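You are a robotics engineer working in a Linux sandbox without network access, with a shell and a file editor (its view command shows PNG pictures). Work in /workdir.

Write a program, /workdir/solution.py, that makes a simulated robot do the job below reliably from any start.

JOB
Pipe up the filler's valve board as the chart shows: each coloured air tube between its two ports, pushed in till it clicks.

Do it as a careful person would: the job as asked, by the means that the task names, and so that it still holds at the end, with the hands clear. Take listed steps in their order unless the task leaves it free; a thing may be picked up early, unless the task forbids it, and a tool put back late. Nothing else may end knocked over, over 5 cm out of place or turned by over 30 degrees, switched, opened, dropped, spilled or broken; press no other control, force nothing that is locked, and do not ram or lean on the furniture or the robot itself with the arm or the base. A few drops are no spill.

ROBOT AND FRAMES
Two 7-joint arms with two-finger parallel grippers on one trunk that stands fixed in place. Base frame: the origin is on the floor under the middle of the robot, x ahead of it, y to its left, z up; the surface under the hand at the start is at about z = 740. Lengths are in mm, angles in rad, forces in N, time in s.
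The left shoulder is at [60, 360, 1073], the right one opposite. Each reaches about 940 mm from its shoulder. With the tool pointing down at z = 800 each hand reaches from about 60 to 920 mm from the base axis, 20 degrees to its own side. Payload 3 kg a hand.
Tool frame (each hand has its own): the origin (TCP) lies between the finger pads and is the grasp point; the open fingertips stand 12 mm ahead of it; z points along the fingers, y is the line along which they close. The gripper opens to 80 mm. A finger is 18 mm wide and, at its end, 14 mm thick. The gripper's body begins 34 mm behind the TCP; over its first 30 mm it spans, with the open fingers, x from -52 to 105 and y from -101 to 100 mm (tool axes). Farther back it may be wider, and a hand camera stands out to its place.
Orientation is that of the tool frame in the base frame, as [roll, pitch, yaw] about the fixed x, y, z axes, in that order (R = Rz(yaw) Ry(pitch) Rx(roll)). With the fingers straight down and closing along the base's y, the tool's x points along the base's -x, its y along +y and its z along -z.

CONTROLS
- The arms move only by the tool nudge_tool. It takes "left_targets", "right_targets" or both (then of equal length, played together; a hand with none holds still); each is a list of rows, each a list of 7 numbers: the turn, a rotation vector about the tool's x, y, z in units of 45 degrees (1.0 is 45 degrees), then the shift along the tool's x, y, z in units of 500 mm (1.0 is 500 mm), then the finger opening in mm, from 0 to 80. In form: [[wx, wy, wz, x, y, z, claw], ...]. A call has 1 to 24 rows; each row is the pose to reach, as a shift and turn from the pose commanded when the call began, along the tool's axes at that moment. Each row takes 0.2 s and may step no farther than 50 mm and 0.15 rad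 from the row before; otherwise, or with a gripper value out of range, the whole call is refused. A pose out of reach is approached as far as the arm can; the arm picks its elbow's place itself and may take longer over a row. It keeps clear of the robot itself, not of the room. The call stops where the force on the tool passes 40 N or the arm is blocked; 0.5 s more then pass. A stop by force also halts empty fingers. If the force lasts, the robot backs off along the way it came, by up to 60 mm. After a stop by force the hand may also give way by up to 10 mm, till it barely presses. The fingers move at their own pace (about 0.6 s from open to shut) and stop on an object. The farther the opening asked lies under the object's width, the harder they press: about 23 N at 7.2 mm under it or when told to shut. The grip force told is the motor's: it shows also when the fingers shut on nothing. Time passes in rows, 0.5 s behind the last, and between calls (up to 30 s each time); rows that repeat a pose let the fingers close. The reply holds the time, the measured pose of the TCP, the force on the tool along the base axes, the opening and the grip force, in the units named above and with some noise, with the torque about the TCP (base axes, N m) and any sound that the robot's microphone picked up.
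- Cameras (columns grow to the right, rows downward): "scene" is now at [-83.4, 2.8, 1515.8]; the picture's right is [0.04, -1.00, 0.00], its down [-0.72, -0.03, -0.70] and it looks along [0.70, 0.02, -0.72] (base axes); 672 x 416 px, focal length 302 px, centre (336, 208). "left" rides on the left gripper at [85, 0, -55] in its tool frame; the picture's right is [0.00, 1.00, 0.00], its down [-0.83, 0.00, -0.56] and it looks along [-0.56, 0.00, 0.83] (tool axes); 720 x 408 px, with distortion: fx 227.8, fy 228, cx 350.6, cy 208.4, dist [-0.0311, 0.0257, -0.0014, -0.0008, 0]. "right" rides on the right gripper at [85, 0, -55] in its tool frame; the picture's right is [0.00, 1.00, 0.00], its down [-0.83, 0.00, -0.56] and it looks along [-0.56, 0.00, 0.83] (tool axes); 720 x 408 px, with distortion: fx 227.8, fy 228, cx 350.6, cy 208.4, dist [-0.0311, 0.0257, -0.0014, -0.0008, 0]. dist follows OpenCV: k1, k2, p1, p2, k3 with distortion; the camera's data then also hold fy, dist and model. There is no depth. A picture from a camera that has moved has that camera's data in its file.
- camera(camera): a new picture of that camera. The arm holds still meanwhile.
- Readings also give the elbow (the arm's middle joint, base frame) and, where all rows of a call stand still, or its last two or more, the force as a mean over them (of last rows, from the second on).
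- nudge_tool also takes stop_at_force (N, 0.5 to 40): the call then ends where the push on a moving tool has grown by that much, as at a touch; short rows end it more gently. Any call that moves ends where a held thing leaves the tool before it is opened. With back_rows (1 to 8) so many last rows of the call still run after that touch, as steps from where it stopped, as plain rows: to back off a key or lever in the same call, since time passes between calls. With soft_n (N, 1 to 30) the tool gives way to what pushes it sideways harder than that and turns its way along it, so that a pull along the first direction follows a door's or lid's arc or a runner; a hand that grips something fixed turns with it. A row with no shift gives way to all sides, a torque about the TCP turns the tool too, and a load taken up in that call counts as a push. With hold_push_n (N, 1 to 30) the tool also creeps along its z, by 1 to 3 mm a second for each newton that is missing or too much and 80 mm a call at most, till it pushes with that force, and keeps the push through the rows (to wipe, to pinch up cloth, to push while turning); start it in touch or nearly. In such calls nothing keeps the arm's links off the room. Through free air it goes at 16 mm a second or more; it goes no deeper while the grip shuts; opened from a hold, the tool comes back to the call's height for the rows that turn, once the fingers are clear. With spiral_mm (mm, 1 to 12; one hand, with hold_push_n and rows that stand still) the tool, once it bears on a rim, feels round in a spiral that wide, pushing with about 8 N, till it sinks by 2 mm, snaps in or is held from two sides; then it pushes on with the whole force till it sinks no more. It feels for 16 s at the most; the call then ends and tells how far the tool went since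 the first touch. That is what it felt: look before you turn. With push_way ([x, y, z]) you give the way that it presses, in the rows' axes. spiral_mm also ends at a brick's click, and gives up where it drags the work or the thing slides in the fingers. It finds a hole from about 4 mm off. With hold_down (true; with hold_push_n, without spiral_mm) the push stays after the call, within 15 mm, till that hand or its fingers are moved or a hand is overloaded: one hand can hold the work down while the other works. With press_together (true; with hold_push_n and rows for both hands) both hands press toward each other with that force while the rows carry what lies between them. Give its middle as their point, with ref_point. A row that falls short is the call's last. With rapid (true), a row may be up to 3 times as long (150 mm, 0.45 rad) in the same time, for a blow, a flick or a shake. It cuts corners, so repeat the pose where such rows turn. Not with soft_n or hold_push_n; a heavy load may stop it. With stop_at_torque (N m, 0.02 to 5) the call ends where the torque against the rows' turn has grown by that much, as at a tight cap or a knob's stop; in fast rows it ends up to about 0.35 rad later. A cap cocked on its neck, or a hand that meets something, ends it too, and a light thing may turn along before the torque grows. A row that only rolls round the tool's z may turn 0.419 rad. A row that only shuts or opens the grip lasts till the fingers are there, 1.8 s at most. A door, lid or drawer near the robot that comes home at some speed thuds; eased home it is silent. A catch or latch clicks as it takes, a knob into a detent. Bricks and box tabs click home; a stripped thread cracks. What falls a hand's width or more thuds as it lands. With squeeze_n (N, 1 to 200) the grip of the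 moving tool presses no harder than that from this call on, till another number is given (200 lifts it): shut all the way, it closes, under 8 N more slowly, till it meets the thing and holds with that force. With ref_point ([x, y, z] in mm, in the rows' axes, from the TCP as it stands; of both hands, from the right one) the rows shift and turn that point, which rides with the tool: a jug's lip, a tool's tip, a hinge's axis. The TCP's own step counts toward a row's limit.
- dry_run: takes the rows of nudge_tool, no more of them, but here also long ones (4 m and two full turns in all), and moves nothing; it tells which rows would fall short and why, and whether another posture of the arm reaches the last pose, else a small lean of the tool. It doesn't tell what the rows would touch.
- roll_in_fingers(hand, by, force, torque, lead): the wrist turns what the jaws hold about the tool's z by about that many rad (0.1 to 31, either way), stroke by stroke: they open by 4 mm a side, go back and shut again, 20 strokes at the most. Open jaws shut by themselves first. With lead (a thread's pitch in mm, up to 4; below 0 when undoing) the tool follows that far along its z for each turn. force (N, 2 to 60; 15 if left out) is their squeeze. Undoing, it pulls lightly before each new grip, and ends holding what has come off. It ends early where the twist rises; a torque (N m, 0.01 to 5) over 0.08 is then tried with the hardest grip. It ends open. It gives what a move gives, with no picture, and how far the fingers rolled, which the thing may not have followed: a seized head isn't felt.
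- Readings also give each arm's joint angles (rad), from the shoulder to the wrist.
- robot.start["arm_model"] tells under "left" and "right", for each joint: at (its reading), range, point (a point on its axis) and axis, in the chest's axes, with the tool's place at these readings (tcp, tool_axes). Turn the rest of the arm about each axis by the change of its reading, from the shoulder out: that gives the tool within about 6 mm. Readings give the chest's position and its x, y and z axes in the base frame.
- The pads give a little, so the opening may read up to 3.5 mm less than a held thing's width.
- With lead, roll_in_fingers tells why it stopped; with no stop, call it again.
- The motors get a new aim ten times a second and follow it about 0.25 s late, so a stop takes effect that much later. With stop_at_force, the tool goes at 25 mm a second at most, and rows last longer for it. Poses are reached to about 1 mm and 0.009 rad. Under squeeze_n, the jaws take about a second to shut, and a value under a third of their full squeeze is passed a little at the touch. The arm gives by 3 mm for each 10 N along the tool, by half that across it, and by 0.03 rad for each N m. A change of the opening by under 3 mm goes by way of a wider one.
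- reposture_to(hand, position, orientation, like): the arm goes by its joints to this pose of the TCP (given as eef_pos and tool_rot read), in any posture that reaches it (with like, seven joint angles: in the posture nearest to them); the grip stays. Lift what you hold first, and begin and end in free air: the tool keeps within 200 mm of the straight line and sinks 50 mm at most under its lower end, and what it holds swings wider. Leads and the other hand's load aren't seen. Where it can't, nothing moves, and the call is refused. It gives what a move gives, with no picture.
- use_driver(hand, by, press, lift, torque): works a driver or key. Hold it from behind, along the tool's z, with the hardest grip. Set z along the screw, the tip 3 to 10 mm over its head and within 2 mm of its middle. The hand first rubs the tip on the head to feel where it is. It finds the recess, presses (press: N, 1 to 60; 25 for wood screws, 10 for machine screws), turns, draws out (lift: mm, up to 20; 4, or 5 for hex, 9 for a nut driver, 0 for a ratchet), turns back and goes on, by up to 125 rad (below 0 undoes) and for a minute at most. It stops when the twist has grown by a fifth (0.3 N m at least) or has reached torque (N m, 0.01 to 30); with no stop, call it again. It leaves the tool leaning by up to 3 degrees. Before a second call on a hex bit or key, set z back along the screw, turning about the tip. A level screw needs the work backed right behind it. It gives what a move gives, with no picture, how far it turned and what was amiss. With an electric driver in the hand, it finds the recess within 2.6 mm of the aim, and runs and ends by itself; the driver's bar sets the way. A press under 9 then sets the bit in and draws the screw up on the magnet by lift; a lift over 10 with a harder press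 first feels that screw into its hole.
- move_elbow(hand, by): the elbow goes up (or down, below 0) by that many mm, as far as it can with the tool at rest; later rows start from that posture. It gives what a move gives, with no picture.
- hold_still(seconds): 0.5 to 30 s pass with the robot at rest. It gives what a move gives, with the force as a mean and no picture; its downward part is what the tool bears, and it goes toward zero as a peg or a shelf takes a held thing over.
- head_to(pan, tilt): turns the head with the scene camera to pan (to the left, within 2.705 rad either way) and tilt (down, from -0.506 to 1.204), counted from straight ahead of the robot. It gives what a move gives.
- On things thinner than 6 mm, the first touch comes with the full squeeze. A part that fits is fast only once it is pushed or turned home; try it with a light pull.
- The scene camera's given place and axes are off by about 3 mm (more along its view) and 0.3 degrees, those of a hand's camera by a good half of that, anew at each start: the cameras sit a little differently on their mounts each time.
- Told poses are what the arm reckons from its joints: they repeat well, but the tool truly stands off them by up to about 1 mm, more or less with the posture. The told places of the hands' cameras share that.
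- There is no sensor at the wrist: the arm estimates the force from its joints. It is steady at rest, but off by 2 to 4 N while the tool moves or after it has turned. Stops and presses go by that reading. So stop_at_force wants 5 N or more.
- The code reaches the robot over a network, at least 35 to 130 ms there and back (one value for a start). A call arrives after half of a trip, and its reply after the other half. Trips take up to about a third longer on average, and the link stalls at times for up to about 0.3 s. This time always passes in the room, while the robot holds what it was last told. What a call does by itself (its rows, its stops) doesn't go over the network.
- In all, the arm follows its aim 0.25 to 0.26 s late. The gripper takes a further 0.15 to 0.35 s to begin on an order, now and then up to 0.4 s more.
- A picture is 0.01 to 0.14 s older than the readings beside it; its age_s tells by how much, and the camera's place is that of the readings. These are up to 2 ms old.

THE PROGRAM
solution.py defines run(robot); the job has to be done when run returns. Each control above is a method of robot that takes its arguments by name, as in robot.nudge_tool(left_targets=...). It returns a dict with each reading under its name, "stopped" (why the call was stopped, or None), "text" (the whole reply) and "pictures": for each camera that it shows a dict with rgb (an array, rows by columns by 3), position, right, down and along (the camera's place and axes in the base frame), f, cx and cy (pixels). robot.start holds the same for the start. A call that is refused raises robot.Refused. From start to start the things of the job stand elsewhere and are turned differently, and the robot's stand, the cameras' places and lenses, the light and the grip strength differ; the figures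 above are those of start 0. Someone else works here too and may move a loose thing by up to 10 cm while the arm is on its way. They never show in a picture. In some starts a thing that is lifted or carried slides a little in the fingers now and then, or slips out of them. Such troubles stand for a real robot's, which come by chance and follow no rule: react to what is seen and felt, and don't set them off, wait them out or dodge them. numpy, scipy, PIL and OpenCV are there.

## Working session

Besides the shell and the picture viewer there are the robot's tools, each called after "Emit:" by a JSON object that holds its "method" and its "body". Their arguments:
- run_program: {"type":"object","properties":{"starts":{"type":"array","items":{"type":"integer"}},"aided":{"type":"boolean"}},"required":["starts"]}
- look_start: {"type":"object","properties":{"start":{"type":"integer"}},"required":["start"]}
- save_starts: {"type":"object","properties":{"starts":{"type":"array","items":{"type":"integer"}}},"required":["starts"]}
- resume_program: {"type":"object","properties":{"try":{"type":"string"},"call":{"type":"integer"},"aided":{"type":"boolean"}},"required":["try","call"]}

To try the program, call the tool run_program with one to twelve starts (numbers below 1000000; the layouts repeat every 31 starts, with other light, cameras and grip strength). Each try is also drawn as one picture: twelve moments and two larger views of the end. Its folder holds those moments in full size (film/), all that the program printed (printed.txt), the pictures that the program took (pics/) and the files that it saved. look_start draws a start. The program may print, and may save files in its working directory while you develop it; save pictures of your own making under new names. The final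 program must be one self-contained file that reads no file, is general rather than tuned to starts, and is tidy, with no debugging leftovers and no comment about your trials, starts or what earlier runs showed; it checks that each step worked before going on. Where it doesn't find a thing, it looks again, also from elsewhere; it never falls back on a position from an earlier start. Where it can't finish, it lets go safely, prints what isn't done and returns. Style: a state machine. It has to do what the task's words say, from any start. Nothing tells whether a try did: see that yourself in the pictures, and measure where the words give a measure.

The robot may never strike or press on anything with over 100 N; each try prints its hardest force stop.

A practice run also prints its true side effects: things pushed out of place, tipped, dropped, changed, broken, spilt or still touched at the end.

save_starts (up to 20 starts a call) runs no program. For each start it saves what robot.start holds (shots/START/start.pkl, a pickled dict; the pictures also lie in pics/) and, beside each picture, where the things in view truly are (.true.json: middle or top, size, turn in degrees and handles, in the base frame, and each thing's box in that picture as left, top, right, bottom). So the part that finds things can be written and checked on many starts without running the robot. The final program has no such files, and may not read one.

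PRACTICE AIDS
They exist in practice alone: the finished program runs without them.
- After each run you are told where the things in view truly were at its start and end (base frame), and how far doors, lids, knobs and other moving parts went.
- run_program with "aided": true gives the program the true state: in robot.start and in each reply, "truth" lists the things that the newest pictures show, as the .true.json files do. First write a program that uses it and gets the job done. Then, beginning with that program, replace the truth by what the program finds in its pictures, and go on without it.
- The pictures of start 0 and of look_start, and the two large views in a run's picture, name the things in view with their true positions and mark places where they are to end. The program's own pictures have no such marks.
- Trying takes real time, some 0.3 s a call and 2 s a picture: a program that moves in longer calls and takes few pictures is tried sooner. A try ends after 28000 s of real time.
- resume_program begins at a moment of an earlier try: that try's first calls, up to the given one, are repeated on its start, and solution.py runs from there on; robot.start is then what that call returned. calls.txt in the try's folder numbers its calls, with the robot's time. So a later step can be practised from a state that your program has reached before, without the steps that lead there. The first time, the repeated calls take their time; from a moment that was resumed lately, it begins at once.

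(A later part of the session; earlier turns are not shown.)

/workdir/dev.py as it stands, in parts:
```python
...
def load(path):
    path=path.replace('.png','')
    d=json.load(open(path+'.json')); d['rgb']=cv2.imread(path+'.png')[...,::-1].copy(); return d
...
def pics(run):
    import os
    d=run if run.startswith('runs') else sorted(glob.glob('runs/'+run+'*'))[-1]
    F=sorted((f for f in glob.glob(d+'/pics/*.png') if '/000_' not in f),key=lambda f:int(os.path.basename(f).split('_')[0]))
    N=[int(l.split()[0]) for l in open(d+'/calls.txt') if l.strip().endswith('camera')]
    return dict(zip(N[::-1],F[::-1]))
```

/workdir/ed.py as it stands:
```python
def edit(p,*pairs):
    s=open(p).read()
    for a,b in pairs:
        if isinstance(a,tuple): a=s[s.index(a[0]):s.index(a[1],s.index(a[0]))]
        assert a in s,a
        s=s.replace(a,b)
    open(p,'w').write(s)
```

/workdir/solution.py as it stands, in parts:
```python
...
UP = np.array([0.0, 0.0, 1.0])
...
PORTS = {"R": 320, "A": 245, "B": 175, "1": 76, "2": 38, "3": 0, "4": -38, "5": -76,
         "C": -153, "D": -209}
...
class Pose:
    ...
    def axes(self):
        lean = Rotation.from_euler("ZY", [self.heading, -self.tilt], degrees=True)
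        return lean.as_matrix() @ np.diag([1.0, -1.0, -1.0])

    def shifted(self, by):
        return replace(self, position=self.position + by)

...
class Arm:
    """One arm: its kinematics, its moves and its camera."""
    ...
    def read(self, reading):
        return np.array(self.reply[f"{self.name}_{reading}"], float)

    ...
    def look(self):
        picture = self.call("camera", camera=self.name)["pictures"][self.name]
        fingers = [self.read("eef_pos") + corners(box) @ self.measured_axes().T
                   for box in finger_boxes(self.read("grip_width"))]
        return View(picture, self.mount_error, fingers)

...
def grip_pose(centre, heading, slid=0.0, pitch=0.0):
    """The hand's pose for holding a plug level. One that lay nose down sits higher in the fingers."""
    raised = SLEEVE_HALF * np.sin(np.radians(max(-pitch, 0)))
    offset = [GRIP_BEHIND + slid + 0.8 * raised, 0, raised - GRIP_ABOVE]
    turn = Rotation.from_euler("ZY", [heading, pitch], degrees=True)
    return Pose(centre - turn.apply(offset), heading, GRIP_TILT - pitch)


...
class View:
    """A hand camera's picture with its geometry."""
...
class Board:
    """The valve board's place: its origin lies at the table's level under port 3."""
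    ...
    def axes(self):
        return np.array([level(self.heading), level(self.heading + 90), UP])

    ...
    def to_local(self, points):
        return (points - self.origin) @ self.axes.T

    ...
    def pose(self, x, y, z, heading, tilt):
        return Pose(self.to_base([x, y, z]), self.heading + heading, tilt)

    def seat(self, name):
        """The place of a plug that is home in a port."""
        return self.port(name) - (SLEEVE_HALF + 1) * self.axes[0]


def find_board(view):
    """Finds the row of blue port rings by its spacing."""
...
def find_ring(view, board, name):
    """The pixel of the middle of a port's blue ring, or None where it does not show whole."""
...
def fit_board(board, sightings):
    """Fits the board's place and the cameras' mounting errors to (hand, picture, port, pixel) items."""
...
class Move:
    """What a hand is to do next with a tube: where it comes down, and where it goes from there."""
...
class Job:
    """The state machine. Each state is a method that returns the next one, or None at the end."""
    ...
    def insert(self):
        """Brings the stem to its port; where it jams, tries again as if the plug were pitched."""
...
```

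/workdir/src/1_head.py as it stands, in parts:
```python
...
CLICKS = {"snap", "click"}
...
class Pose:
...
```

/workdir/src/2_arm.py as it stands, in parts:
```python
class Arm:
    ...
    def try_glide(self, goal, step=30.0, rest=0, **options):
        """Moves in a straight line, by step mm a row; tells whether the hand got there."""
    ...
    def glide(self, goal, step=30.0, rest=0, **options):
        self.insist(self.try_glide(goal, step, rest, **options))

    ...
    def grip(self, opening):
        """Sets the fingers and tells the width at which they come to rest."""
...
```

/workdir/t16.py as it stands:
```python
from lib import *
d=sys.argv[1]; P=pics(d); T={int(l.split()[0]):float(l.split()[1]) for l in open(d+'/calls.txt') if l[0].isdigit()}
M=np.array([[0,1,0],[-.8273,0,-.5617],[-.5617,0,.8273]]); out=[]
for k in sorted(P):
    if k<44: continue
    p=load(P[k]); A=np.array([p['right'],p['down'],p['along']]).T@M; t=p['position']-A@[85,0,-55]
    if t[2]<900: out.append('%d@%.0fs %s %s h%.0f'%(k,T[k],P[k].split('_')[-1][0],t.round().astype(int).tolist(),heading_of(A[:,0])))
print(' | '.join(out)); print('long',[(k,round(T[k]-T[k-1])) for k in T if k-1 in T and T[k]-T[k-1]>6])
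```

```bash
cd /workdir && cat src/5_plan.py; sed -n 1,60p src/4_survey.py
```

```text
@dataclass
class Move:
    """What a hand is to do next with a tube: where it comes down, and where it goes from there."""
    state: str
    arm: Arm
    colour: str
    pose: Pose
    opening: float
    port: str = None
    goal: Pose = None


class Planner:
    """Chooses the next move from a survey."""

    PINCH_OPENING = 18
    RAKE_DEPTH = 130

    def __init__(self, arms, chart, survey, tried):
        self.arms, self.chart, self.survey, self.tried = arms, chart, survey, tried
        self.board = survey.board

    def moves(self, patient):
        """Yields the moves to consider, the most pressing first; None stands for an impossible one."""
        survey = self.survey
        by_depth = sorted(COLOURS, key=survey.reach_from_board)
        begun = [colour for colour in by_depth if len(survey.ends_in(colour)) == 1]
        loose = [colour for colour in by_depth if not survey.ends_in(colour)]
        for colour in begun:
            yield self.pick(colour)
            if self.shifts(colour):
                yield from (self.shift(other, near=plug.centre)
                            for plug, other in product(survey.plugs[colour], loose)
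                            if self.shifts(other) < 2 and survey.gap(other, plug.centre) < 35)
            if self.shifts(colour) < 3:
                yield self.shift(colour)
        trapped = [colour for colour in loose if self.is_trapped(colour)]
        yield from self.draw_out(trapped)
        if trapped and patient:
            return
        for colour in sorted(loose, key=lambda colour: bool(self.riders(colour))):
            move = self.pick(colour)
            if move:
                in_way = [other for other in self.riders(colour) if self.shifts(other) < 2]
                in_way += [other for other in loose if other not in (colour, *trapped)
                           and self.is_trapped(other, once_fitted=colour)]
                yield from map(self.shift, in_way) if in_way else [move]
            elif survey.reach_from_board(colour) < 200:
                yield self.shift(colour)
        for colour in sorted(loose, key=self.shifts):
            yield self.shift(colour) if self.shifts(colour) < 2 else self.pick(colour)
        yield from self.draw_out([colour for colour in begun + loose if not self.pick(colour)])
        yield from map(self.pick, loose)
        yield from map(self.shift, sorted(begun + loose, key=self.shifts))

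    def draw_out(self, colours):
        """Rakes one of these tubes away from the board, after clearing other tubes from its way."""
        strokes = [stroke for colour in colours for stroke in self.strokes(colour)]
        for _, move, in_way in sorted(strokes, key=lambda stroke: stroke[0]):
            for arm in sorted(self.arms, key=lambda arm: arm.stretch(move.pose.position)):
                if self.reaches(arm, move.pose) and self.reaches(arm, move.goal):
                    for other in sorted(in_way, key=self.survey.reach_from_board, reverse=True):
                        if not self.shifts(other):
                            yield self.shift(other, near=move.goal.position)
                    yield replace(move, arm=arm)

    def shifts(self, colour):
        """How often this tube was shifted since one of its plugs was last taken."""
        states = [move.state for move in reversed(self.tried) if move.colour == colour] + ["pick_up"]
        return states[:states.index("pick_up")].count("shift")

    def repeats(self, colour, pose):
        """How often a hand came down for this tube about here before."""
        return sum(move.colour == colour and np.linalg.norm(pose.position - move.pose.position) < 15
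                   for move in self.tried)

    def riders(self, colour):
        """The loose tubes that this one would lift with it."""
        return [other for other in self.survey.lying_over(colour) if not self.survey.ends_in(other)]

    def reaches(self, arm, pose):
        """Whether an arm can work at a pose, with its wrist clear of the things beside the strip."""
        joints = arm.posture(pose)
        if (joints is None or joints[ELBOW] > arm.model["range"][ELBOW, 1] - 0.24
                or arm.posture(pose.at_height(TRAVEL_HEIGHT)) is None):
            return False
        _, y, z = self.board.to_local(arm.forward(joints)[3])
        return z > 175 or y > self.survey.right_edge + 110

    def seat_pose(self, port):
        return grip_pose(self.board.seat(port), self.board.heading)

    def closing_arm(self, colour, port):
        """The arm that bends a tube into a plain bow when its last end goes into this port."""
        return self.arms[self.chart[colour].index(port)]

    def other_port(self, colour, port):
        return next(other for other in self.chart[colour] if other != port)

    def is_trapped(self, colour, once_fitted=None):
        """Whether the board and the fitted tubes leave a hand no room to take this tube."""
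        survey = self.survey
        heights = survey.lasting_heights
        if once_fitted:
            left, right = (PORTS[port] for port in self.chart[once_fitted])
            covered = ((survey.x > -TUBE_LENGTHS[once_fitted] / 2)
                       & (survey.y > right - 25) & (survey.y < left + 25))
            heights = np.maximum(heights, 30 * np.uint8(covered))
        pinches = sum(survey.has_room(pinch_pose(point, heading + turn), self.PINCH_OPENING, heights)
                      for point, heading in survey.tube_points(colour) for turn in (0, 180))
        grips = [grip_pose(plug.centre, plug.heading) for plug in survey.plugs[colour]]
        return pinches < 4 and not any(survey.has_room(grip, 32, heights) for grip in grips)

    def grip_opening(self, colour, pose, spare=0):
        """An opening with which the fingers come down round this plug and nothing else."""
        for width in (32, 28, 24, 21):
            if (width - spare > 20 and self.survey.has_room(pose, width + spare)
                    and self.survey.alone_between(colour, pose, width + spare)):
                return width
        return None

    @remembered
    def pick(self, colour):
        """Takes a lying plug to a port."""
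        ends_in, options = self.survey.ends_in(colour), []
        for plug, port, arm in product(self.survey.plugs[colour], self.chart[colour], self.arms):
            other = self.other_port(colour, port)
            visits = [(arm, self.seat_pose(port))]
            if not ends_in:
                headings = arm.windings(plug.heading)
                visits.append((self.closing_arm(colour, other), self.seat_pose(other)))
            elif ends_in == [other] and arm is self.closing_arm(colour, port):
                chord = wrapped(heading_of(plug.centre - self.board.port(other)), 180 * arm.side)
                headings = [wrapped(plug.heading, chord)]
            else:
                continue
            for heading in headings:
                pose = grip_pose(plug.centre, heading)
                opening, repeats = self.grip_opening(colour, pose, spare=3), self.repeats(colour, pose)
                if opening and repeats < 2 and all(self.reaches(*at) for at in [*visits, (arm, pose)]):
                    strain = sum(max(hand.stretch(at.position) - 550, 0) ** 2 for hand, at in visits)
                    cost = strain / 400 + 0.5 * arm.twist(heading) - 8 * opening + 200 * repeats
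                    options.append((cost, Move("pick_up", arm, colour, pose, opening, port)))
        return min(options, key=lambda option: option[0], default=(0, None))[1]

    def landing(self, colour, port, avoid=()):
        """Where the loose plug of a tube whose other end is in this port can lie free and at rest."""
        survey = self.survey
        arm = self.closing_arm(colour, self.other_port(colour, port))
        angles = np.arange(-40, 56, 2.5)
        bends = -arm.side * angles
        radii = TUBE_LENGTHS[colour] * (1 - (angles / 175) ** 2)
        spots = self.board.seat(port) - radii[:, None] * level(self.board.heading + bends)
        spots[:, 2] = TABLE + SLEEVE_RADIUS
        headings = self.board.heading + 180 * arm.side + 1.5 * bends
        room = np.min([survey.lookup(survey.clearance(colour), spots + along * level(headings))
                       for along in (-12, 0, 8)], axis=0).clip(0, 50)
        x, y, _ = self.board.to_local(spots).T
        beside = np.minimum(y - survey.right_edge, survey.left_edge - y)
        scores = ((room + ndimage.gaussian_filter1d(room, 2.5)) / 2 - 0.15 * np.abs(angles - 15)
                  - 0.5 * np.maximum(130 - beside, 0) - 0.5 * np.maximum(-410 - x, 0))
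        for plug in avoid:
            scores -= np.maximum(60 - np.linalg.norm(spots - plug.centre, axis=1), 0)
        plugs = [Plug(colour, spots[i], headings[i]) for i in np.argsort(-scores)]
        in_reach = (plug for plug in plugs if self.reaches(arm, grip_pose(plug.centre, plug.heading)))
        return next(in_reach, plugs[0])

    def free_spot(self, colour, point):
        """A roomy spot far from the board to which a point of a tube can be drawn or swung."""
        survey = self.survey
        tube = np.argwhere(survey.masks[colour]) + survey.CORNER
        point = self.board.to_local(point)[:2]
        far_end = tube[np.linalg.norm(tube - point, axis=1).argmax()]
        spans = np.hypot(survey.x - far_end[0], survey.y - far_end[1])
        pushed = np.linalg.norm(far_end - point) - spans
        carried = tube[(tube - point) @ (far_end - point) < 0]
        deepest = -390 + point[0] - carried[:, 0].min(initial=point[0] - 40)
        abreast = np.clip(0.8 * tube[:, 1].mean() + 0.2 * point[1], -110, 230)
        score = (np.minimum(survey.clearance(colour), 80) - np.maximum(pushed - 20, 0)
                 - 0.3 * np.hypot(survey.x + 320, survey.y - abreast)
                 - 2 * np.maximum(deepest - survey.x, 0))
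        return survey.to_base(np.unravel_index(score.argmax(), score.shape), SLEEVE_RADIUS)

    def shift(self, colour, near=None):
        """Pinches a tube, near a plug if it can, and lays that part down in the open."""
        survey = self.survey
        ends_in, plugs = survey.ends_in(colour), survey.plugs[colour]
        options = []
        for (point, heading), arm, turn in product(survey.tube_points(colour), self.arms, (0, 180)):
            from_port = sum(np.linalg.norm(point - self.board.seat(port)) for port in ends_in)
            if ends_in and from_port < 150:
                continue
            to_plug = min((np.linalg.norm(plug.centre - point) for plug in plugs), default=100)
            pose = pinch_pose(point, arm.windings(heading + turn)[0])
            if (survey.has_room(pose, self.PINCH_OPENING + 2)
                    and survey.alone_between(colour, pose, self.PINCH_OPENING + 2)):
                cost = (abs(to_plug - 50) + 0.3 * arm.twist(pose.heading)
                        + 0.3 * arm.stretch(point) + 150 * self.repeats(colour, pose)
                        + (0 if near is None else 0.7 * np.linalg.norm(point - near))
                        + (0 if survey.has_room(pose, self.PINCH_OPENING + 14) else 30)
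                        - (0 if plugs else from_port))
                options.append((cost, Move("shift", arm, colour, pose, self.PINCH_OPENING)))
        for _, move in sorted(options, key=lambda option: option[0]):
            if self.reaches(move.arm, move.pose):
                move.goal = (self.swung(colour, move.pose) if ends_in else
                             pinch_pose(self.free_spot(colour, move.pose.position), move.pose.heading))
                if self.reaches(move.arm, move.goal):
                    return move
        return None

    def swung(self, colour, pose):
        """Where a hand that pinches a half-fitted tube has to go for its loose plug to lie free."""
        port, plugs = self.survey.ends_in(colour)[0], self.survey.plugs[colour]
        landing = self.landing(colour, port, avoid=plugs)
        seat = self.board.seat(port)
        outward = unit(pose.position - seat)
        loose_end = plugs[0].centre if plugs else seat + TUBE_LENGTHS[colour] * outward
        rest = loose_end - pose.position
        way = unit(level(landing.heading) + unit(landing.centre - seat))
        turn = wrapped(heading_of(way) - heading_of(rest))
        return pinch_pose(landing.centre - (1.05 * np.linalg.norm(rest) + 8) * way,
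                          pose.heading + np.clip(turn, -90, 90))

    def strokes(self, colour):
        """Yields ways to rake a tube with the shut fingers: cost, move and the tubes in the way."""
        survey = self.survey
        for point, along in survey.tube_points(colour):
            to_plug = min((plug.centre - point for plug in survey.plugs[colour]),
                          key=np.linalg.norm, default=60 * level(along))
            if np.linalg.norm(to_plug) < 40:
                continue
            wanted = max(0.9 * (self.RAKE_DEPTH + self.board.to_local(point)[0]), 45)
            for turn, behind, tilt in product((0, 25, -25, 60, -60), (13, 9, 6, 20, 30), (25, 38)):
                heading = self.board.heading + turn
                start = point + behind * level(heading)
                pose = fingertip_pose(start, heading, tilt)
                askew = abs(wrapped(2 * (along - heading - 90))) / 2
                if askew > 50 or not survey.has_room(pose, 0):
                    continue
                length = behind + wanted / max(np.cos(np.radians(turn)), 0.8)
                goal = self.stroke_end(pose, length)
                if goal:
                    in_way = self.tubes_in_lane(start, heading, length, to_plug) - {colour}
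                    by_board = [other for other in in_way if survey.reach_from_board(other) < 110]
                    cost = (abs(np.linalg.norm(to_plug) - 55) + abs(turn) + 3 * abs(behind - 13) + tilt
                            + 0.5 * askew + 100 * self.repeats(colour, pose)
                            + 100 * len(in_way) + 150 * len(by_board))
                    yield cost, Move("rake", None, colour, pose, 0, goal=goal), in_way
                    break

    def stroke_end(self, start, length):
        """Where a stroke ends; None if the board, a fitted tube or the strip's edge is in its way."""
        survey = self.survey
        edge, back = start.position + start.axes @ FINGERTIP_EDGE, -level(start.heading)
        sweep = np.array(list(product(range(0, 24, 2), (-16, 0, 16)))) @ [back, start.axes[:, 1]]
        for gone in np.linspace(10, length, 8):
            spot = edge + gone * back
            pose = fingertip_pose(spot, start.heading, max(start.tilt - gone / 10, 15))
            if (self.board.to_local(spot)[0] < -420
                    or survey.lookup(survey.fitted_tubes, spot + sweep).any()
                    or not survey.has_room(pose, 0, survey.fixed_heights)):
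                return None
        return pose

    def tubes_in_lane(self, start, heading, length, to_plug):
        """The tubes that a stroke would meet, or that would leave no room for the fingers after it."""
        across = np.arange(-30, min(np.linalg.norm(to_plug), 70) + 15, 3)[:, None] * unit(to_plug)
        lane = start + across[:, None] - np.arange(0, length + 42, 3)[:, None] * level(heading)
        return {colour for colour in COLOURS if len(self.survey.ends_in(colour)) < 2
                and self.survey.lookup(self.survey.masks[colour], lane).any()}


class Survey:
    """A map of the table before the board, one cell to the mm, made from several views."""

    CORNER = np.array([-540, -460])
    SHAPE = (660, 960)
    CLUTTER_HEIGHT = 150
    x, y = np.broadcast_arrays(np.arange(SHAPE[0], dtype=np.float32)[:, None] + int(CORNER[0]),
                               np.arange(SHAPE[1], dtype=np.float32) + int(CORNER[1]))

    def __init__(self, board, views, in_ports):
        self.board, self.views, self.in_ports = board, views, dict(in_ports)
        self.hidden = {port for port in in_ports if not self.shows_plug(port)}
        self.solids = [*BLOCKS, *[np.array([[-40, PORTS[port] - 9, 30], [0, PORTS[port] + 9, 48]])
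                                  for port in self.in_ports]]
        self.source, layers = self.stitch()
        self.bare = (self.source >= 0) & (layers.pop("unlike table") < 0.5)
        self.right_edge, self.left_edge = self.free_strip()
        self.masks = self.tube_masks(layers)
        self.thick = {colour: cv2.morphologyEx(mask, cv2.MORPH_OPEN, disc(5))
                      for colour, mask in self.masks.items()}
        self.plugs = {colour: self.find_lying(colour) for colour in COLOURS}

    def to_base(self, cells, height):
        flat = (np.asarray(cells) + self.CORNER) @ self.board.axes[:2]
        return flat + [*self.board.origin[:2], TABLE + height]

    def lookup(self, layer, points):
        cells = np.round(self.board.to_local(points)[..., :2] - self.CORNER).astype(int)
        cells = np.clip(cells, 0, np.subtract(self.SHAPE, 1))
        return layer[cells[..., 0], cells[..., 1]]

    def views_of(self, spot, length, width):
        """The two nearest views that show a patch round a spot whole; else the nearest of all."""
        patch = spot + corners([[-length, -width, 0], [length, width, 0]]) @ self.board.axes / 2
        views = sorted(self.views, key=lambda view: np.linalg.norm(view.position - spot))
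        whole = [view for view in views if view.sample(view.beside_hand, patch[None]).min() > 0.5]
        return whole[:2] or views[:1]

    def shows_plug(self, port):
        """Whether a plug that clicked into this port is seen there."""
        seat = self.board.seat(port)
        view = self.views_of(seat, 32, 10)[0]
        plug = fit_plug(view, Plug(self.in_ports[port], seat, self.board.heading), (5, 2, 0))
        ferrule, tube = tail_evidence(view, plug)
        return plug.score > 0.25 and ferrule > 0.25 or plug.score > 0.1 and min(ferrule, tube) > 0.5

    def stitch(self):
        """For each cell, the nearest view that shows it, and what that view shows there."""
        solids = [self.board.to_base(corners(box)) for box in self.solids]
        cells = np.moveaxis(np.indices(np.floor_divide(self.SHAPE, 4)), 0, -1) * 4 + 1.5
        points = self.to_base(cells, 5.0)
        nearest, source = np.full(self.SHAPE, np.inf, np.float32), np.full(self.SHAPE, -1, np.int8)
        layers = {name: np.zeros(self.SHAPE, np.float32) for name in (*COLOURS, "unlike table")}
        for index, view in enumerate(self.views):
            pixels = cv2.resize(np.float32(view.project(points)), self.SHAPE[::-1])
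            distance = np.float32(np.linalg.norm(points - view.position, axis=-1))
            height = float(view.position[2] - TABLE)
            coarseness = cv2.resize(distance ** 3 / height ** 2, self.SHAPE[::-1])
            shown = cv2.remap(view.visible(solids), pixels, None, cv2.INTER_LINEAR) > 0.9
            better = shown & (coarseness < nearest)
```

```bash
cd /workdir && cat > t17.py <<'EOF'
import sys,dev,pickle,importlib.util
sp=importlib.util.spec_from_file_location('S','keep/final_v5.py'); S=importlib.util.module_from_spec(sp); sys.modules['S']=S; sp.loader.exec_module(S)
import numpy as np
P=dev.pics(sys.argv[1]); N=sorted(P)
L=lambda n:dev.load(P[n])
board=S.find_board(S.View(L(N[0]),np.zeros(6),[]))
err={'left':np.zeros(6),'right':np.zeros(6)}
for _ in range(2):
    sg=[]
    for n in N[1:9]:
        a='left' if 'left' in P[n] else 'right'
        v=S.View(L(n),err[a],[]); ab=board.to_local(v.position)[1]
        r=[(k,S.find_ring(v,board,k)) for k,y in S.PORTS.items() if abs(y-ab)<150]
        sg+=[(a,v.picture,*x) for x in r if x[1] is not None]
    board,err=S.fit_board(board,sg)
print(board,err,len(sg))
print(repr((board.origin.tolist(),float(board.heading),err['left'].tolist(),err['right'].tolist())),file=open('/tmp/cal.txt','w'))
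EOF
python3 t17.py 021_start216
cat > probe3.py <<EOF


def run(robot):
    np.set_printoptions(precision=1, suppress=True)
    job = Job(robot)
    old = Arm.call
    def call(self, control, **k):
        r = old(self, control, **k)
        h = [l for l in r['text'].split('\n') if 'heard' in l]
        if control=='camera':
            T=r.get('truth') or []; T=T.get('things',[]) if isinstance(T,dict) else T
            print('   truth',[(t['name'][:3],np.array(t['centre']),t.get('tilt')) for t in T if t['name'] in('blue plug','yellow plug') and t['centre'][1]<30])
        else: print('  ', control[:5], np.array(r['right_eef_pos']), np.array(r['right_contact_force']), r['right_grip_width'], h or '', str(r.get('stopped') or '')[:200])
        return r
    Arm.call = call
    o,h,el,er=$(cat /tmp/cal.txt)
    job.board = Board(np.array(o), h)
    arm=job.arm=job.arms[1]; arm.mount_error=np.array(er); arm.opening=0.0
    arm.pose=grip_pose(job.board.seat('1'),h).shifted(-50*job.board.axes[0]+40*UP); arm.axes=arm.pose.axes
    print(arm.pose, arm.read('eef_pos'))
    job.move=Move('pick_up',arm,'blue',None,32,'1')
    op=Job.push_home
    def ph(self):
        arm.look(); r=op(self); arm.look(); return r
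    Job.push_home=ph
    try: job.insert()
    except Trouble as e: print(e)
EOF
cat src/*.py probe3.py > solution.py
```

```text
Board(origin=array([758.17, -94.  , 740.03]), heading=np.float64(0.01901976530066164)) {'left': array([ 0.24,  1.05,  0.5 ,  0.08, -0.13,  0.04]), 'right': array([-1.03, -0.48,  0.87,  0.01, -0.  ,  0.16])} 38
```

Emit:
{"method": "resume_program", "body": {"try": "021_start216", "call": 493, "aided": true}}

```text
start 216: the program ran to its end; ended at 844 s after 8 calls; force stops 0; side effects: wj blue tube b is still touched; picture: runs/025_start216/film.png
truly, at the start (base frame, mm): blue air tube middle [525.0, 26.0, 745.0]; blue plug middle [532.0, 255.0, 747.0], turned 178.0 degrees; blue plug middle [565.0, -197.0, 747.0], turned 23.0 degrees; orange air tube middle [523.0, -130.0, 743.0]; orange plug middle [549.0, 99.0, 747.0], turned -4.0 degrees; orange plug middle [490.0, -359.0, 747.0], turned 174.0 degrees; yellow air tube middle [677.0, 51.0, 746.0]; yellow plug middle [623.0, 233.0, 747.0], turned -166.0 degrees; yellow plug middle [746.0, -127.0, 749.0], turned 10.0 degrees; green air tube middle [731.0, -166.0, 745.0]; green plug middle [752.0, 33.0, 748.0], turned 173.0 degrees; green plug middle [738.0, -366.0, 747.0], turned 7.0 degrees; black air tube middle [719.0, -40.0, 744.0]; black plug middle [698.0, 129.0, 747.0], turned -178.0 degrees; black plug middle [757.0, -206.0, 747.0], turned 15.0 degrees; cylinder middle [613.0, -440.0, 781.0], turned 90.0 degrees
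truly, at the end (base frame, mm): blue air tube middle [640.0, 104.0, 757.0]; blue plug middle [745.0, 225.0, 777.0], turned 60.0 degrees; blue plug middle [744.0, -19.0, 778.0], turned 114.0 degrees; orange air tube middle [532.0, -158.0, 753.0]; orange plug middle [337.0, -279.0, 748.0], turned 124.0 degrees; orange plug middle [745.0, -95.0, 778.0], turned -90.0 degrees; yellow air tube middle [650.0, 8.0, 759.0]; yellow plug middle [744.0, 80.0, 778.0], turned 89.0 degrees; yellow plug middle [744.0, -57.0, 778.0], turned 89.0 degrees; green air tube middle [405.0, 8.0, 744.0]; green plug middle [478.0, 190.0, 747.0], turned 142.0 degrees; green plug middle [383.0, -190.0, 747.0], turned 2.0 degrees; black air tube middle [351.0, 72.0, 746.0]; black plug middle [231.0, -50.0, 747.0], turned -47.0 degrees; black plug middle [465.0, 199.0, 747.0], turned 137.0 degrees; chart middle [937.0, -42.0, 873.0], turned -90.0 degrees
Pose(position=array([690.6, -18. , 826.5]), heading=0.01901976530066164, tilt=20.0) [690.4 -17.7 826.9]
   truth [('blu', array([693., -19., 819.]), 90), ('yel', array([744., -57., 778.]), 89)]
   nudge [716.2 -17.4 785.4] [ 1.3  1.2 -0.3] 13.7  
   nudge [727.6 -18.7 786. ] [ 0.7  2.3 -1.3] 13.7  
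   truth [('blu', array([730., -19., 778.]), 92), ('yel', array([744., -57., 778.]), 89)]
   nudge [743.  -18.6 785.8] [ 1.7  0.5 -2.1] 13.7 ['heard: snap'] stopped in row 3 (right hand): it sank and bears again, or is held from two sides; the commanded pose is now the measured one
   nudge [741.8 -18.4 785.7] [11.7  3.5 -3.5] 13.7  
   nudge [741.8 -18.4 785.7] [ 1.7  2.3 -0.8] 13.7  
   truth [('blu', array([744., -19., 778.]), 91), ('yel', array([744., -57., 778.]), 89)]
```

```bash
cd /workdir && cat > solution.py <<'EOF'
import numpy as np
def run(robot):
    np.set_printoptions(precision=1, suppress=True)
    print([l for l in robot.start['text'].split('\n') if 'left' not in l and 'chest' not in l][:14])
    for c in ('right','scene'):
        r=robot.camera(camera=c)
        T=r.get('truth') or []; T=T.get('things',[]) if isinstance(T,dict) else T
    print([(t['name'][:3],np.array(t['centre']),t.get('tilt')) for t in T if t['name'] in('blue plug','yellow plug') and t['centre'][1]<30])
EOF
```

```text
(no output)
```

Emit:
{"method": "resume_program", "body": {"try": "021_start216", "call": 496, "aided": true}}

```text
start 216: the program ran to its end; ended at 838 s after 2 calls; force stops 0; side effects: wj blue tube b is still touched; picture: runs/026_start216/film.png
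truly, at the start (base frame, mm): blue air tube middle [525.0, 26.0, 745.0]; blue plug middle [532.0, 255.0, 747.0], turned 178.0 degrees; blue plug middle [565.0, -197.0, 747.0], turned 23.0 degrees; orange air tube middle [523.0, -130.0, 743.0]; orange plug middle [549.0, 99.0, 747.0], turned -4.0 degrees; orange plug middle [490.0, -359.0, 747.0], turned 174.0 degrees; yellow air tube middle [677.0, 51.0, 746.0]; yellow plug middle [623.0, 233.0, 747.0], turned -166.0 degrees; yellow plug middle [746.0, -127.0, 749.0], turned 10.0 degrees; green air tube middle [731.0, -166.0, 745.0]; green plug middle [752.0, 33.0, 748.0], turned 173.0 degrees; green plug middle [738.0, -366.0, 747.0], turned 7.0 degrees; black air tube middle [719.0, -40.0, 744.0]; black plug middle [698.0, 129.0, 747.0], turned -178.0 degrees; black plug middle [757.0, -206.0, 747.0], turned 15.0 degrees; cylinder middle [613.0, -440.0, 781.0], turned 90.0 degrees
truly, at the end (base frame, mm): blue air tube middle [633.0, 106.0, 756.0]; blue plug middle [745.0, 225.0, 777.0], turned 61.0 degrees; blue plug middle [730.0, -18.0, 777.0], turned 161.0 degrees; orange air tube middle [532.0, -158.0, 753.0]; orange plug middle [337.0, -279.0, 748.0], turned 124.0 degrees; orange plug middle [745.0, -95.0, 778.0], turned -90.0 degrees; yellow air tube middle [650.0, 8.0, 759.0]; yellow plug middle [744.0, 80.0, 778.0], turned 89.0 degrees; yellow plug middle [744.0, -57.0, 778.0], turned 89.0 degrees; green air tube middle [405.0, 8.0, 744.0]; green plug middle [478.0, 190.0, 747.0], turned 142.0 degrees; green plug middle [383.0, -190.0, 747.0], turned 2.0 degrees; black air tube middle [351.0, 72.0, 746.0]; black plug middle [231.0, -50.0, 747.0], turned -47.0 degrees; black plug middle [465.0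, 199.0, 747.0], turned 137.0 degrees; chart middle [937.0, -42.0, 873.0], turned -90.0 degrees
['clock: 837.5', 'right_eef_pos: [726.8, -18.1, 784.6]', 'right_tool_rot: [3.14, -0.45, 0.0]', 'right_contact_force: [0.9, 2.4, -1.6]', 'right_wrist_torque: [-0.36, -0.05, -0.13]', 'right_grip_width: 13.7', 'right_finger_force: 35.2', 'right_joint angles: [0.67, 0.911, -0.223, 1.616, -0.246, 0.248, -2.347]', 'right_elbow: [306.2, -189.1, 1203.1]', "right joints allow a turn about the tool's z of: [5.236, -1.745]", 'head pan, tilt: [-0.098, 0.789]']
[('blu', array([730., -18., 777.]), 96), ('yel', array([744., -57., 778.]), 89)]
```

Emit:
{"method": "resume_program", "body": {"try": "021_start216", "call": 497, "aided": true}}

```text
start 216: the program ran to its end; ended at 856 s after 2 calls; force stops 0; side effects: wj blue tube b is still touched; picture: runs/027_start216/film.png
truly, at the start (base frame, mm): blue air tube middle [525.0, 26.0, 745.0]; blue plug middle [532.0, 255.0, 747.0], turned 178.0 degrees; blue plug middle [565.0, -197.0, 747.0], turned 23.0 degrees; orange air tube middle [523.0, -130.0, 743.0]; orange plug middle [549.0, 99.0, 747.0], turned -4.0 degrees; orange plug middle [490.0, -359.0, 747.0], turned 174.0 degrees; yellow air tube middle [677.0, 51.0, 746.0]; yellow plug middle [623.0, 233.0, 747.0], turned -166.0 degrees; yellow plug middle [746.0, -127.0, 749.0], turned 10.0 degrees; green air tube middle [731.0, -166.0, 745.0]; green plug middle [752.0, 33.0, 748.0], turned 173.0 degrees; green plug middle [738.0, -366.0, 747.0], turned 7.0 degrees; black air tube middle [719.0, -40.0, 744.0]; black plug middle [698.0, 129.0, 747.0], turned -178.0 degrees; black plug middle [757.0, -206.0, 747.0], turned 15.0 degrees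; cylinder middle [613.0, -440.0, 781.0], turned 90.0 degrees
truly, at the end (base frame, mm): blue air tube middle [639.0, 102.0, 762.0]; blue plug middle [745.0, 225.0, 777.0], turned 59.0 degrees; blue plug middle [742.0, -20.0, 781.0], turned 37.0 degrees; orange air tube middle [532.0, -158.0, 753.0]; orange plug middle [337.0, -279.0, 748.0], turned 124.0 degrees; orange plug middle [745.0, -95.0, 778.0], turned -90.0 degrees; yellow air tube middle [650.0, 8.0, 759.0]; yellow plug middle [744.0, 80.0, 778.0], turned 89.0 degrees; yellow plug middle [744.0, -57.0, 778.0], turned 89.0 degrees; green air tube middle [405.0, 8.0, 744.0]; green plug middle [478.0, 190.0, 747.0], turned 142.0 degrees; green plug middle [383.0, -190.0, 747.0], turned 2.0 degrees; black air tube middle [351.0, 72.0, 746.0]; black plug middle [231.0, -50.0, 747.0], turned -47.0 degrees; black plug middle [465.0, 199.0, 747.0], turned 137.0 degrees; chart middle [937.0, -42.0, 873.0], turned -90.0 degrees
['clock: 855.3', 'right_eef_pos: [739.5, -19.3, 791.0]', 'right_tool_rot: [3.131, -0.456, 0.025]', 'right_contact_force: [-5.8, 15.4, -2.5]', 'right_mean force: [-6.89, 1.1, -2.3]', 'right_wrist_torque: [-0.28, -0.01, 0.04]', 'right_grip_width: 14.0', 'right_finger_force: 35.6', 'right_joint angles: [0.623, 0.92, -0.187, 1.569, -0.291, 0.278, -2.358]', 'right_elbow: [312.9, -197.2, 1200.1]', "right joints allow a turn about the tool's z of: [5.236, -1.571]", 'the right tool went since the first touch: [3.0, -0.7, 6.3]', 'head pan, tilt: [-0.098, 0.789]']
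[('blu', array([742., -20., 781.]), 81), ('yel', array([744., -57., 778.]), 89)]
```

```bash
cd /workdir && for d in runs/01[568]_*; do echo -n "$(grep -c 'pull False' $d/log.txt) "; done; echo; for d in runs/02[01]_*; do echo -n "$d "; python3 t16.py $d | tail -1; done; grep -n "def fit_plug" -B32 -A32 src/3_view.py
```

```text
6 0 1 0 3 6 0 0 0 0 0 0 2 0 0 0 0 0 0 0 
runs/020_start189 long []
runs/020_start191 long []
runs/020_start195 long []
runs/020_start201 long []
runs/020_start207 long []
runs/020_start211 long []
runs/020_start214 long [(310, 10), (380, 10)]
runs/021_start187 long []
runs/021_start193 long [(352, 7)]
runs/021_start206 long []
runs/021_start208 long [(229, 10)]
runs/021_start210 long []
runs/021_start216 long [(181, 6), (497, 18), (502, 18), (507, 10)]
runs/021_start744031 long [(191, 10)]
217-    centre: np.ndarray
218-    heading: float
219-    score: float = 0.0
220-
221-
222-def sleeve_probes(view, centres, axes):
223-    """Points just inside and just outside the outlines of sleeves, with their weights."""
224-    rays = centres - view.position
225-    sideways = unit(np.cross(axes, rays))
226-    frames = np.stack([axes, sideways, np.cross(axes, sideways)], axis=1)
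227-    pixel = np.clip(np.linalg.norm(rays[0]) / view.focal[0], 0.7, 1.5)
228-    stem_is_far = np.sum(axes * rays) > 0
229-    rims = {1: SLEEVE_RADIUS if stem_is_far else -SLEEVE_RADIUS,
230-            -1: FERRULE_RADIUS if stem_is_far else SLEEVE_RADIUS}
231-    probes = []
232-    for margin, inside, sign in product((1.0, 2.4), (1, -1), (1, -1)):
233-        shrink = inside * margin * pixel
234-        probes += [(along, sign * (SLEEVE_RADIUS - shrink), 0, inside * 0.6 / 28)
235-                   for along in np.linspace(-10, 10, 7)]
236-        probes += [(sign * (SLEEVE_HALF - shrink), rims[sign] * np.sin(angle),
237-                    rims[sign] * np.cos(angle), inside * 0.4 / 16)
238-                   for angle in (-0.7, -0.45, 0.45, 0.7)]
239-    probes = np.array(probes)
240-    return centres[:, None] + probes[:, :3] @ frames, probes[:, 3]
241-
242-
243-def sleeve_scores(view, colour, centres, axes):
244-    """How well sleeves at these places, lying along these axes, match the picture (at best 1)."""
245-    points, weights = sleeve_probes(view, centres, axes)
246-    return view.sample(view.likeness(colour), points) @ weights
247-
248-
249:def fit_plug(view, guess, spans, stiffness=0.01):
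250-    """Fits a level plug to the picture. Spans: the search along it, across it and in heading."""
251-    frame = np.array([level(guess.heading), level(guess.heading + 90)])
252-    steps = np.array(list(product(*[np.linspace(-1, 1, 7) if span else [0] for span in spans])))
253-    best = np.zeros(3)
254-    for scale in (1, 0.5, 0.25, 0.1):
255-        shares = best + scale * steps
256-        changes = shares * spans
257-        centres, headings = guess.centre + changes[:, :2] @ frame, guess.heading + changes[:, 2]
258-        scores = sleeve_scores(view, guess.colour, centres, level(headings))
259-        i = np.argmax(scores - stiffness * np.sum(shares ** 2, axis=1))
260-        best = shares[i]
261-    return Plug(guess.colour, centres[i], headings[i], scores[i])
262-
263-
264-def tail_evidence(view, plug):
265-    """How plainly a brass ferrule, and how plainly a tube, show behind a plug."""
266-    back = -level(plug.heading)
267-    ferrule = plug.centre + np.outer([16, 18, 20], back)
268-    fan = -level(plug.heading + np.arange(-50, 51, 5.0))
269-    tube = plug.centre + PLUG_HALF * back - UP + np.array([8, 14, 20])[:, None, None] * fan
270-    return np.array([np.sort(view.sample(view.likeness("yellow"), ferrule[None])[0])[1:].mean(),
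271-                     view.sample(view.likeness(plug.colour), tube).mean(axis=0).max()])
272-
273-
274-def lying_plug(view, colour, spot):
275-    """The plug that lies on the table at about this spot, or None."""
276-    guesses = np.array(list(product(range(-4, 5, 2), range(-4, 5, 2), [0], range(0, 180, 10))))
277-    best = guesses[sleeve_scores(view, colour, spot + guesses[:, :3], level(guesses[:, 3])).argmax()]
278-    both_ways = [fit_plug(view, Plug(colour, spot + best[:3], best[3] - turn), (6, 2, 15))
279-                 for turn in (0, 180)]
280-    turned, plug = sorted(both_ways, key=lambda plug: tail_evidence(view, plug).sum())
281-    ferrule, tube = tail_evidence(view, plug)
```

```bash
cd /workdir && cat > probe4.py <<EOF


def run(robot):
    np.set_printoptions(precision=1, suppress=True)
    job = Job(robot)
    o,h,el,er=$(cat /tmp/cal.txt)
    job.board = Board(np.array(o), h)
    arm=job.arm=job.arms[1]; arm.mount_error=np.array(er); arm.opening=0.0
    arm.pose=grip_pose(job.board.seat('1'),h).shifted(-50*job.board.axes[0]+40*UP); arm.axes=arm.pose.axes
    X=job.board.axes[0]
    seat=job.board.seat('1')+[2,-0.4,-0.2]
    home=grip_pose(seat,h)
    def turned(pose,up,tip):
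        R=Rotation.from_euler('Y',-up,degrees=True)
        return Pose(tip+R.apply(pose.position-tip),pose.heading,pose.tilt+up)
    def push(m):
        arm.sounds.clear(); way=(arm.axes.T@X).tolist(); t=arm.reply['clock']
        if m=='A': arm.try_glide(arm.pose,rest=2,hold_push_n=20,spiral_mm=5,push_way=way)
        if m=='B': arm.try_glide(arm.pose,rest=11,hold_push_n=20,push_way=way)
        if m=='C': arm.try_glide(arm.pose,rest=11,hold_push_n=20,push_way=way,soft_n=4)
        return bool(arm.sounds&CLICKS),arm.reply['clock']-t
    def truth():
        T=robot.camera(camera='right').get('truth') or []; T=T.get('things',[]) if isinstance(T,dict) else T
        t=[t for t in T if t['name']=='blue plug' and t['centre'][1]<30][0]
        return np.array(t['centre'],float),t['tilt']-90
    def mend():
        for m in 'BAB':
            arm.try_glide(arm.pose.shifted(-22*X),step=3,rest=1)
            c,up=truth()
            p=turned(arm.pose,-up,c+[0,0.5,0]).shifted(np.array([730,-18.8,778.])-c)
            arm.try_glide(p,step=4,rest=1)
            if push(m)[0]: return up
        raise SystemError('lost')
    arm.glide(home.shifted(-26*X),step=15); arm.glide(home.shifted(-15*X),step=6,rest=1)
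    if not push('B')[0]: mend()
    for dy,dz,up in CASES:
        out=[]
        for m in METHODS:
            arm.try_glide(arm.pose.shifted(arm.read('eef_pos')-arm.pose.position))
            arm.grip(22); arm.glide(home,step=4,rest=1); arm.grip(0)
            arm.glide(home.shifted(-26*X),step=4)
            p=turned(home,up,seat+22*X).shifted([0,dy,dz])
            arm.glide(p.shifted(-26*X)); arm.glide(p.shifted(-15*X),step=6,rest=1)
            ok,t=push(m)
            s='%s %s %.0fs d%s f%s'%(m,'ok' if ok else 'FAIL',t,arm.read('eef_pos')-p.position,arm.read('contact_force').round())
            if not out and (dy,dz,up)==CASES[0] or m=='B' and (dy,dz,up)==CASES[0]: print(arm.reply['stopped'], arm.reply['text'].split('\n')[0])
            if not ok: s+=' up %d'%mend()
            out.append(s)
        print((dy,dz,up),' | '.join(out),flush=True)
METHODS='AB'
CASES=[(0,0,0),(0,1.5,0),(0,-1.5,0),(1.5,0,0),(0,0,7),(0,0,-7)]
EOF
cat src/*.py probe4.py > solution.py
```

```text
(no output)
```

Emit:
{"method": "resume_program", "body": {"try": "021_start216", "call": 493, "aided": true}}

```text
start 216: the program crashed; ended at 848 s after 8 calls; force stops 1, the hardest at 53 N; side effects: none; picture: runs/028_start216/film.png
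truly, at the start (base frame, mm): blue air tube middle [525.0, 26.0, 745.0]; blue plug middle [532.0, 255.0, 747.0], turned 178.0 degrees; blue plug middle [565.0, -197.0, 747.0], turned 23.0 degrees; orange air tube middle [523.0, -130.0, 743.0]; orange plug middle [549.0, 99.0, 747.0], turned -4.0 degrees; orange plug middle [490.0, -359.0, 747.0], turned 174.0 degrees; yellow air tube middle [677.0, 51.0, 746.0]; yellow plug middle [623.0, 233.0, 747.0], turned -166.0 degrees; yellow plug middle [746.0, -127.0, 749.0], turned 10.0 degrees; green air tube middle [731.0, -166.0, 745.0]; green plug middle [752.0, 33.0, 748.0], turned 173.0 degrees; green plug middle [738.0, -366.0, 747.0], turned 7.0 degrees; black air tube middle [719.0, -40.0, 744.0]; black plug middle [698.0, 129.0, 747.0], turned -178.0 degrees; black plug middle [757.0, -206.0, 747.0], turned 15.0 degrees; cylinder middle [613.0, -440.0, 781.0], turned 90.0 degrees
truly, at the end (base frame, mm): blue air tube middle [641.0, 104.0, 757.0]; blue plug middle [745.0, 225.0, 777.0], turned 60.0 degrees; blue plug middle [746.0, -19.0, 778.0], turned 92.0 degrees; orange air tube middle [532.0, -158.0, 753.0]; orange plug middle [337.0, -279.0, 748.0], turned 124.0 degrees; orange plug middle [745.0, -95.0, 778.0], turned -90.0 degrees; yellow air tube middle [650.0, 8.0, 759.0]; yellow plug middle [744.0, 80.0, 778.0], turned 89.0 degrees; yellow plug middle [744.0, -57.0, 778.0], turned 89.0 degrees; green air tube middle [405.0, 8.0, 744.0]; green plug middle [478.0, 190.0, 747.0], turned 142.0 degrees; green plug middle [383.0, -190.0, 747.0], turned 2.0 degrees; black air tube middle [351.0, 72.0, 746.0]; black plug middle [231.0, -50.0, 747.0], turned -47.0 degrees; black plug middle [465.0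, 199.0, 747.0], turned 137.0 degrees; chart middle [937.0, -42.0, 873.0], turned -90.0 degrees
Traceback (most recent call last):
  File "solution.py", line 1489, in run
    arm.glide(home.shifted(-26*X),step=4)
    ~~~~~~~~~^^^^^^^^^^^^^^^^^^^^^^^^^^^^
  File "solution.py", line 251, in glide
    self.insist(self.try_glide(goal, step, rest, **options))
    ~~~~~~~~~~~^^^^^^^^^^^^^^^^^^^^^^^^^^^^^^^^^^^^^^^^^^^^^
  File "solution.py", line 255, in insist
    raise Trouble(f"the {self.name} hand fell short: {self.reply['stopped'] or 'out of reach'}")
<run_path>.Trouble: the right hand fell short: stopped in row 5 (right hand): the force on the tool passed its limit at 53 N (the readings are from after the stop); the commanded pose is now the measured one
```

```bash
cd /workdir && python3 - <<'EOF'
from ed import edit
edit('probe4.py',("            arm.glide(home.shifted(-26*X),step=4)\n","""            for k in range(6):
                if arm.try_glide(home.shifted(-11*X),step=0.9,stop_at_force=28): break
                print('  stuck',arm.read('eef_pos')-home.position,arm.read('contact_force'),arm.reply['stopped'][28:100])
                arm.grip(22); arm.glide(home,step=4,rest=1); arm.grip(0)
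"""))
EOF
cat src/*.py probe4.py > solution.py
```

```text
(no output)
```

Emit:
{"method": "resume_program", "body": {"try": "021_start216", "call": 493, "aided": true}}

```text
start 216: the program ran to its end; ended at 1084 s after 135 calls; force stops 0; side effects: wj blue tube b is still touched; picture: runs/029_start216/film.png
truly, at the start (base frame, mm): blue air tube middle [525.0, 26.0, 745.0]; blue plug middle [532.0, 255.0, 747.0], turned 178.0 degrees; blue plug middle [565.0, -197.0, 747.0], turned 23.0 degrees; orange air tube middle [523.0, -130.0, 743.0]; orange plug middle [549.0, 99.0, 747.0], turned -4.0 degrees; orange plug middle [490.0, -359.0, 747.0], turned 174.0 degrees; yellow air tube middle [677.0, 51.0, 746.0]; yellow plug middle [623.0, 233.0, 747.0], turned -166.0 degrees; yellow plug middle [746.0, -127.0, 749.0], turned 10.0 degrees; green air tube middle [731.0, -166.0, 745.0]; green plug middle [752.0, 33.0, 748.0], turned 173.0 degrees; green plug middle [738.0, -366.0, 747.0], turned 7.0 degrees; black air tube middle [719.0, -40.0, 744.0]; black plug middle [698.0, 129.0, 747.0], turned -178.0 degrees; black plug middle [757.0, -206.0, 747.0], turned 15.0 degrees; cylinder middle [613.0, -440.0, 781.0], turned 90.0 degrees
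truly, at the end (base frame, mm): blue air tube middle [640.0, 103.0, 759.0]; blue plug middle [745.0, 225.0, 777.0], turned 53.0 degrees; blue plug middle [745.0, -19.0, 780.0], turned -32.0 degrees; orange air tube middle [532.0, -158.0, 753.0]; orange plug middle [337.0, -279.0, 748.0], turned 124.0 degrees; orange plug middle [745.0, -95.0, 778.0], turned -90.0 degrees; yellow air tube middle [650.0, 8.0, 759.0]; yellow plug middle [744.0, 80.0, 778.0], turned 89.0 degrees; yellow plug middle [744.0, -57.0, 778.0], turned 90.0 degrees; green air tube middle [405.0, 8.0, 744.0]; green plug middle [478.0, 190.0, 747.0], turned 142.0 degrees; green plug middle [383.0, -190.0, 747.0], turned 2.0 degrees; black air tube middle [351.0, 72.0, 746.0]; black plug middle [231.0, -50.0, 747.0], turned -47.0 degrees; black plug middle [465.0, 199.0, 747.0], turned 137.0 degrees; chart middle [937.0, -42.0, 873.0], turned -90.0 degrees
  stuck [ 5.4 -0.3 -0. ] [2.5 2.2 0.1] d): the force on the tool changed by as much as was asked; the commanded
stopped in row 3 (right hand): it sank and bears again, or is held from two sides; the commanded pose is now the measured one clock: 862.7
None clock: 876.1
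(0, 0, 0) A ok 4s d[-0.5 -0.3  0.3] f[-3.  2.  1.] | B ok 3s d[ 0.7  0.  -0.4] f[-20.  -7.   6.]
  stuck [ 5.3  0.  -0.6] [ 2.3 -0.6  0.2] d): the force on the tool changed by as much as was asked; the commanded
(0, 1.5, 0) A ok 4s d[-0.6 -0.1  0.7] f[-3. -0. -1.] | B ok 3s d[ 0.3 -0.2 -1.5] f[-20.  -7.   2.]
  stuck [ 5.5 -0.1  1.1] [2.9 0.5 0.4] d): the force on the tool changed by as much as was asked; the commanded
(0, -1.5, 0) A ok 4s d[-0.4  0.2  1. ] f[-2. -1. -0.] | B ok 3s d[-0.1 -0.2  0.8] f[-20.  -5.   7.]
  stuck [ 5.7 -0.3 -1.5] [0.8 0.1 1.5] d): the force on the tool changed by as much as was asked; the commanded
(1.5, 0, 0) A ok 4s d[-0.4 -1.6  0.4] f[-1. -1. -0.] | B ok 3s d[ 0.5 -1.5 -0.2] f[-21.  -6.   4.]
  stuck [ 6.  -0.3  0.2] [ 3.9 -0.1  1.4] d): the force on the tool changed by as much as was asked; the commanded
(0, 0, 7) A ok 5s d[-1.  -0.1  0.6] f[-3. -1. -1.] | B FAIL 3s d[-4.  -0.3 -0.4] f[-20.  -6.   5.] up 13
  stuck [ 5.5 -0.3  0.8] [4.2 0.8 0.1] d): the force on the tool changed by as much as was asked; the commanded
  stuck [ 5.9 -0.2  0.5] [ 4.2  0.7 -0.1] d): the force on the tool changed by as much as was asked; the commanded
(0, 0, -7) A FAIL 9s d[-4.   0.   0.7] f[-2. -0.  0.] up -10 | B ok 3s d[-1.1  0.  -0.6] f[-16.  -4.   2.]
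```

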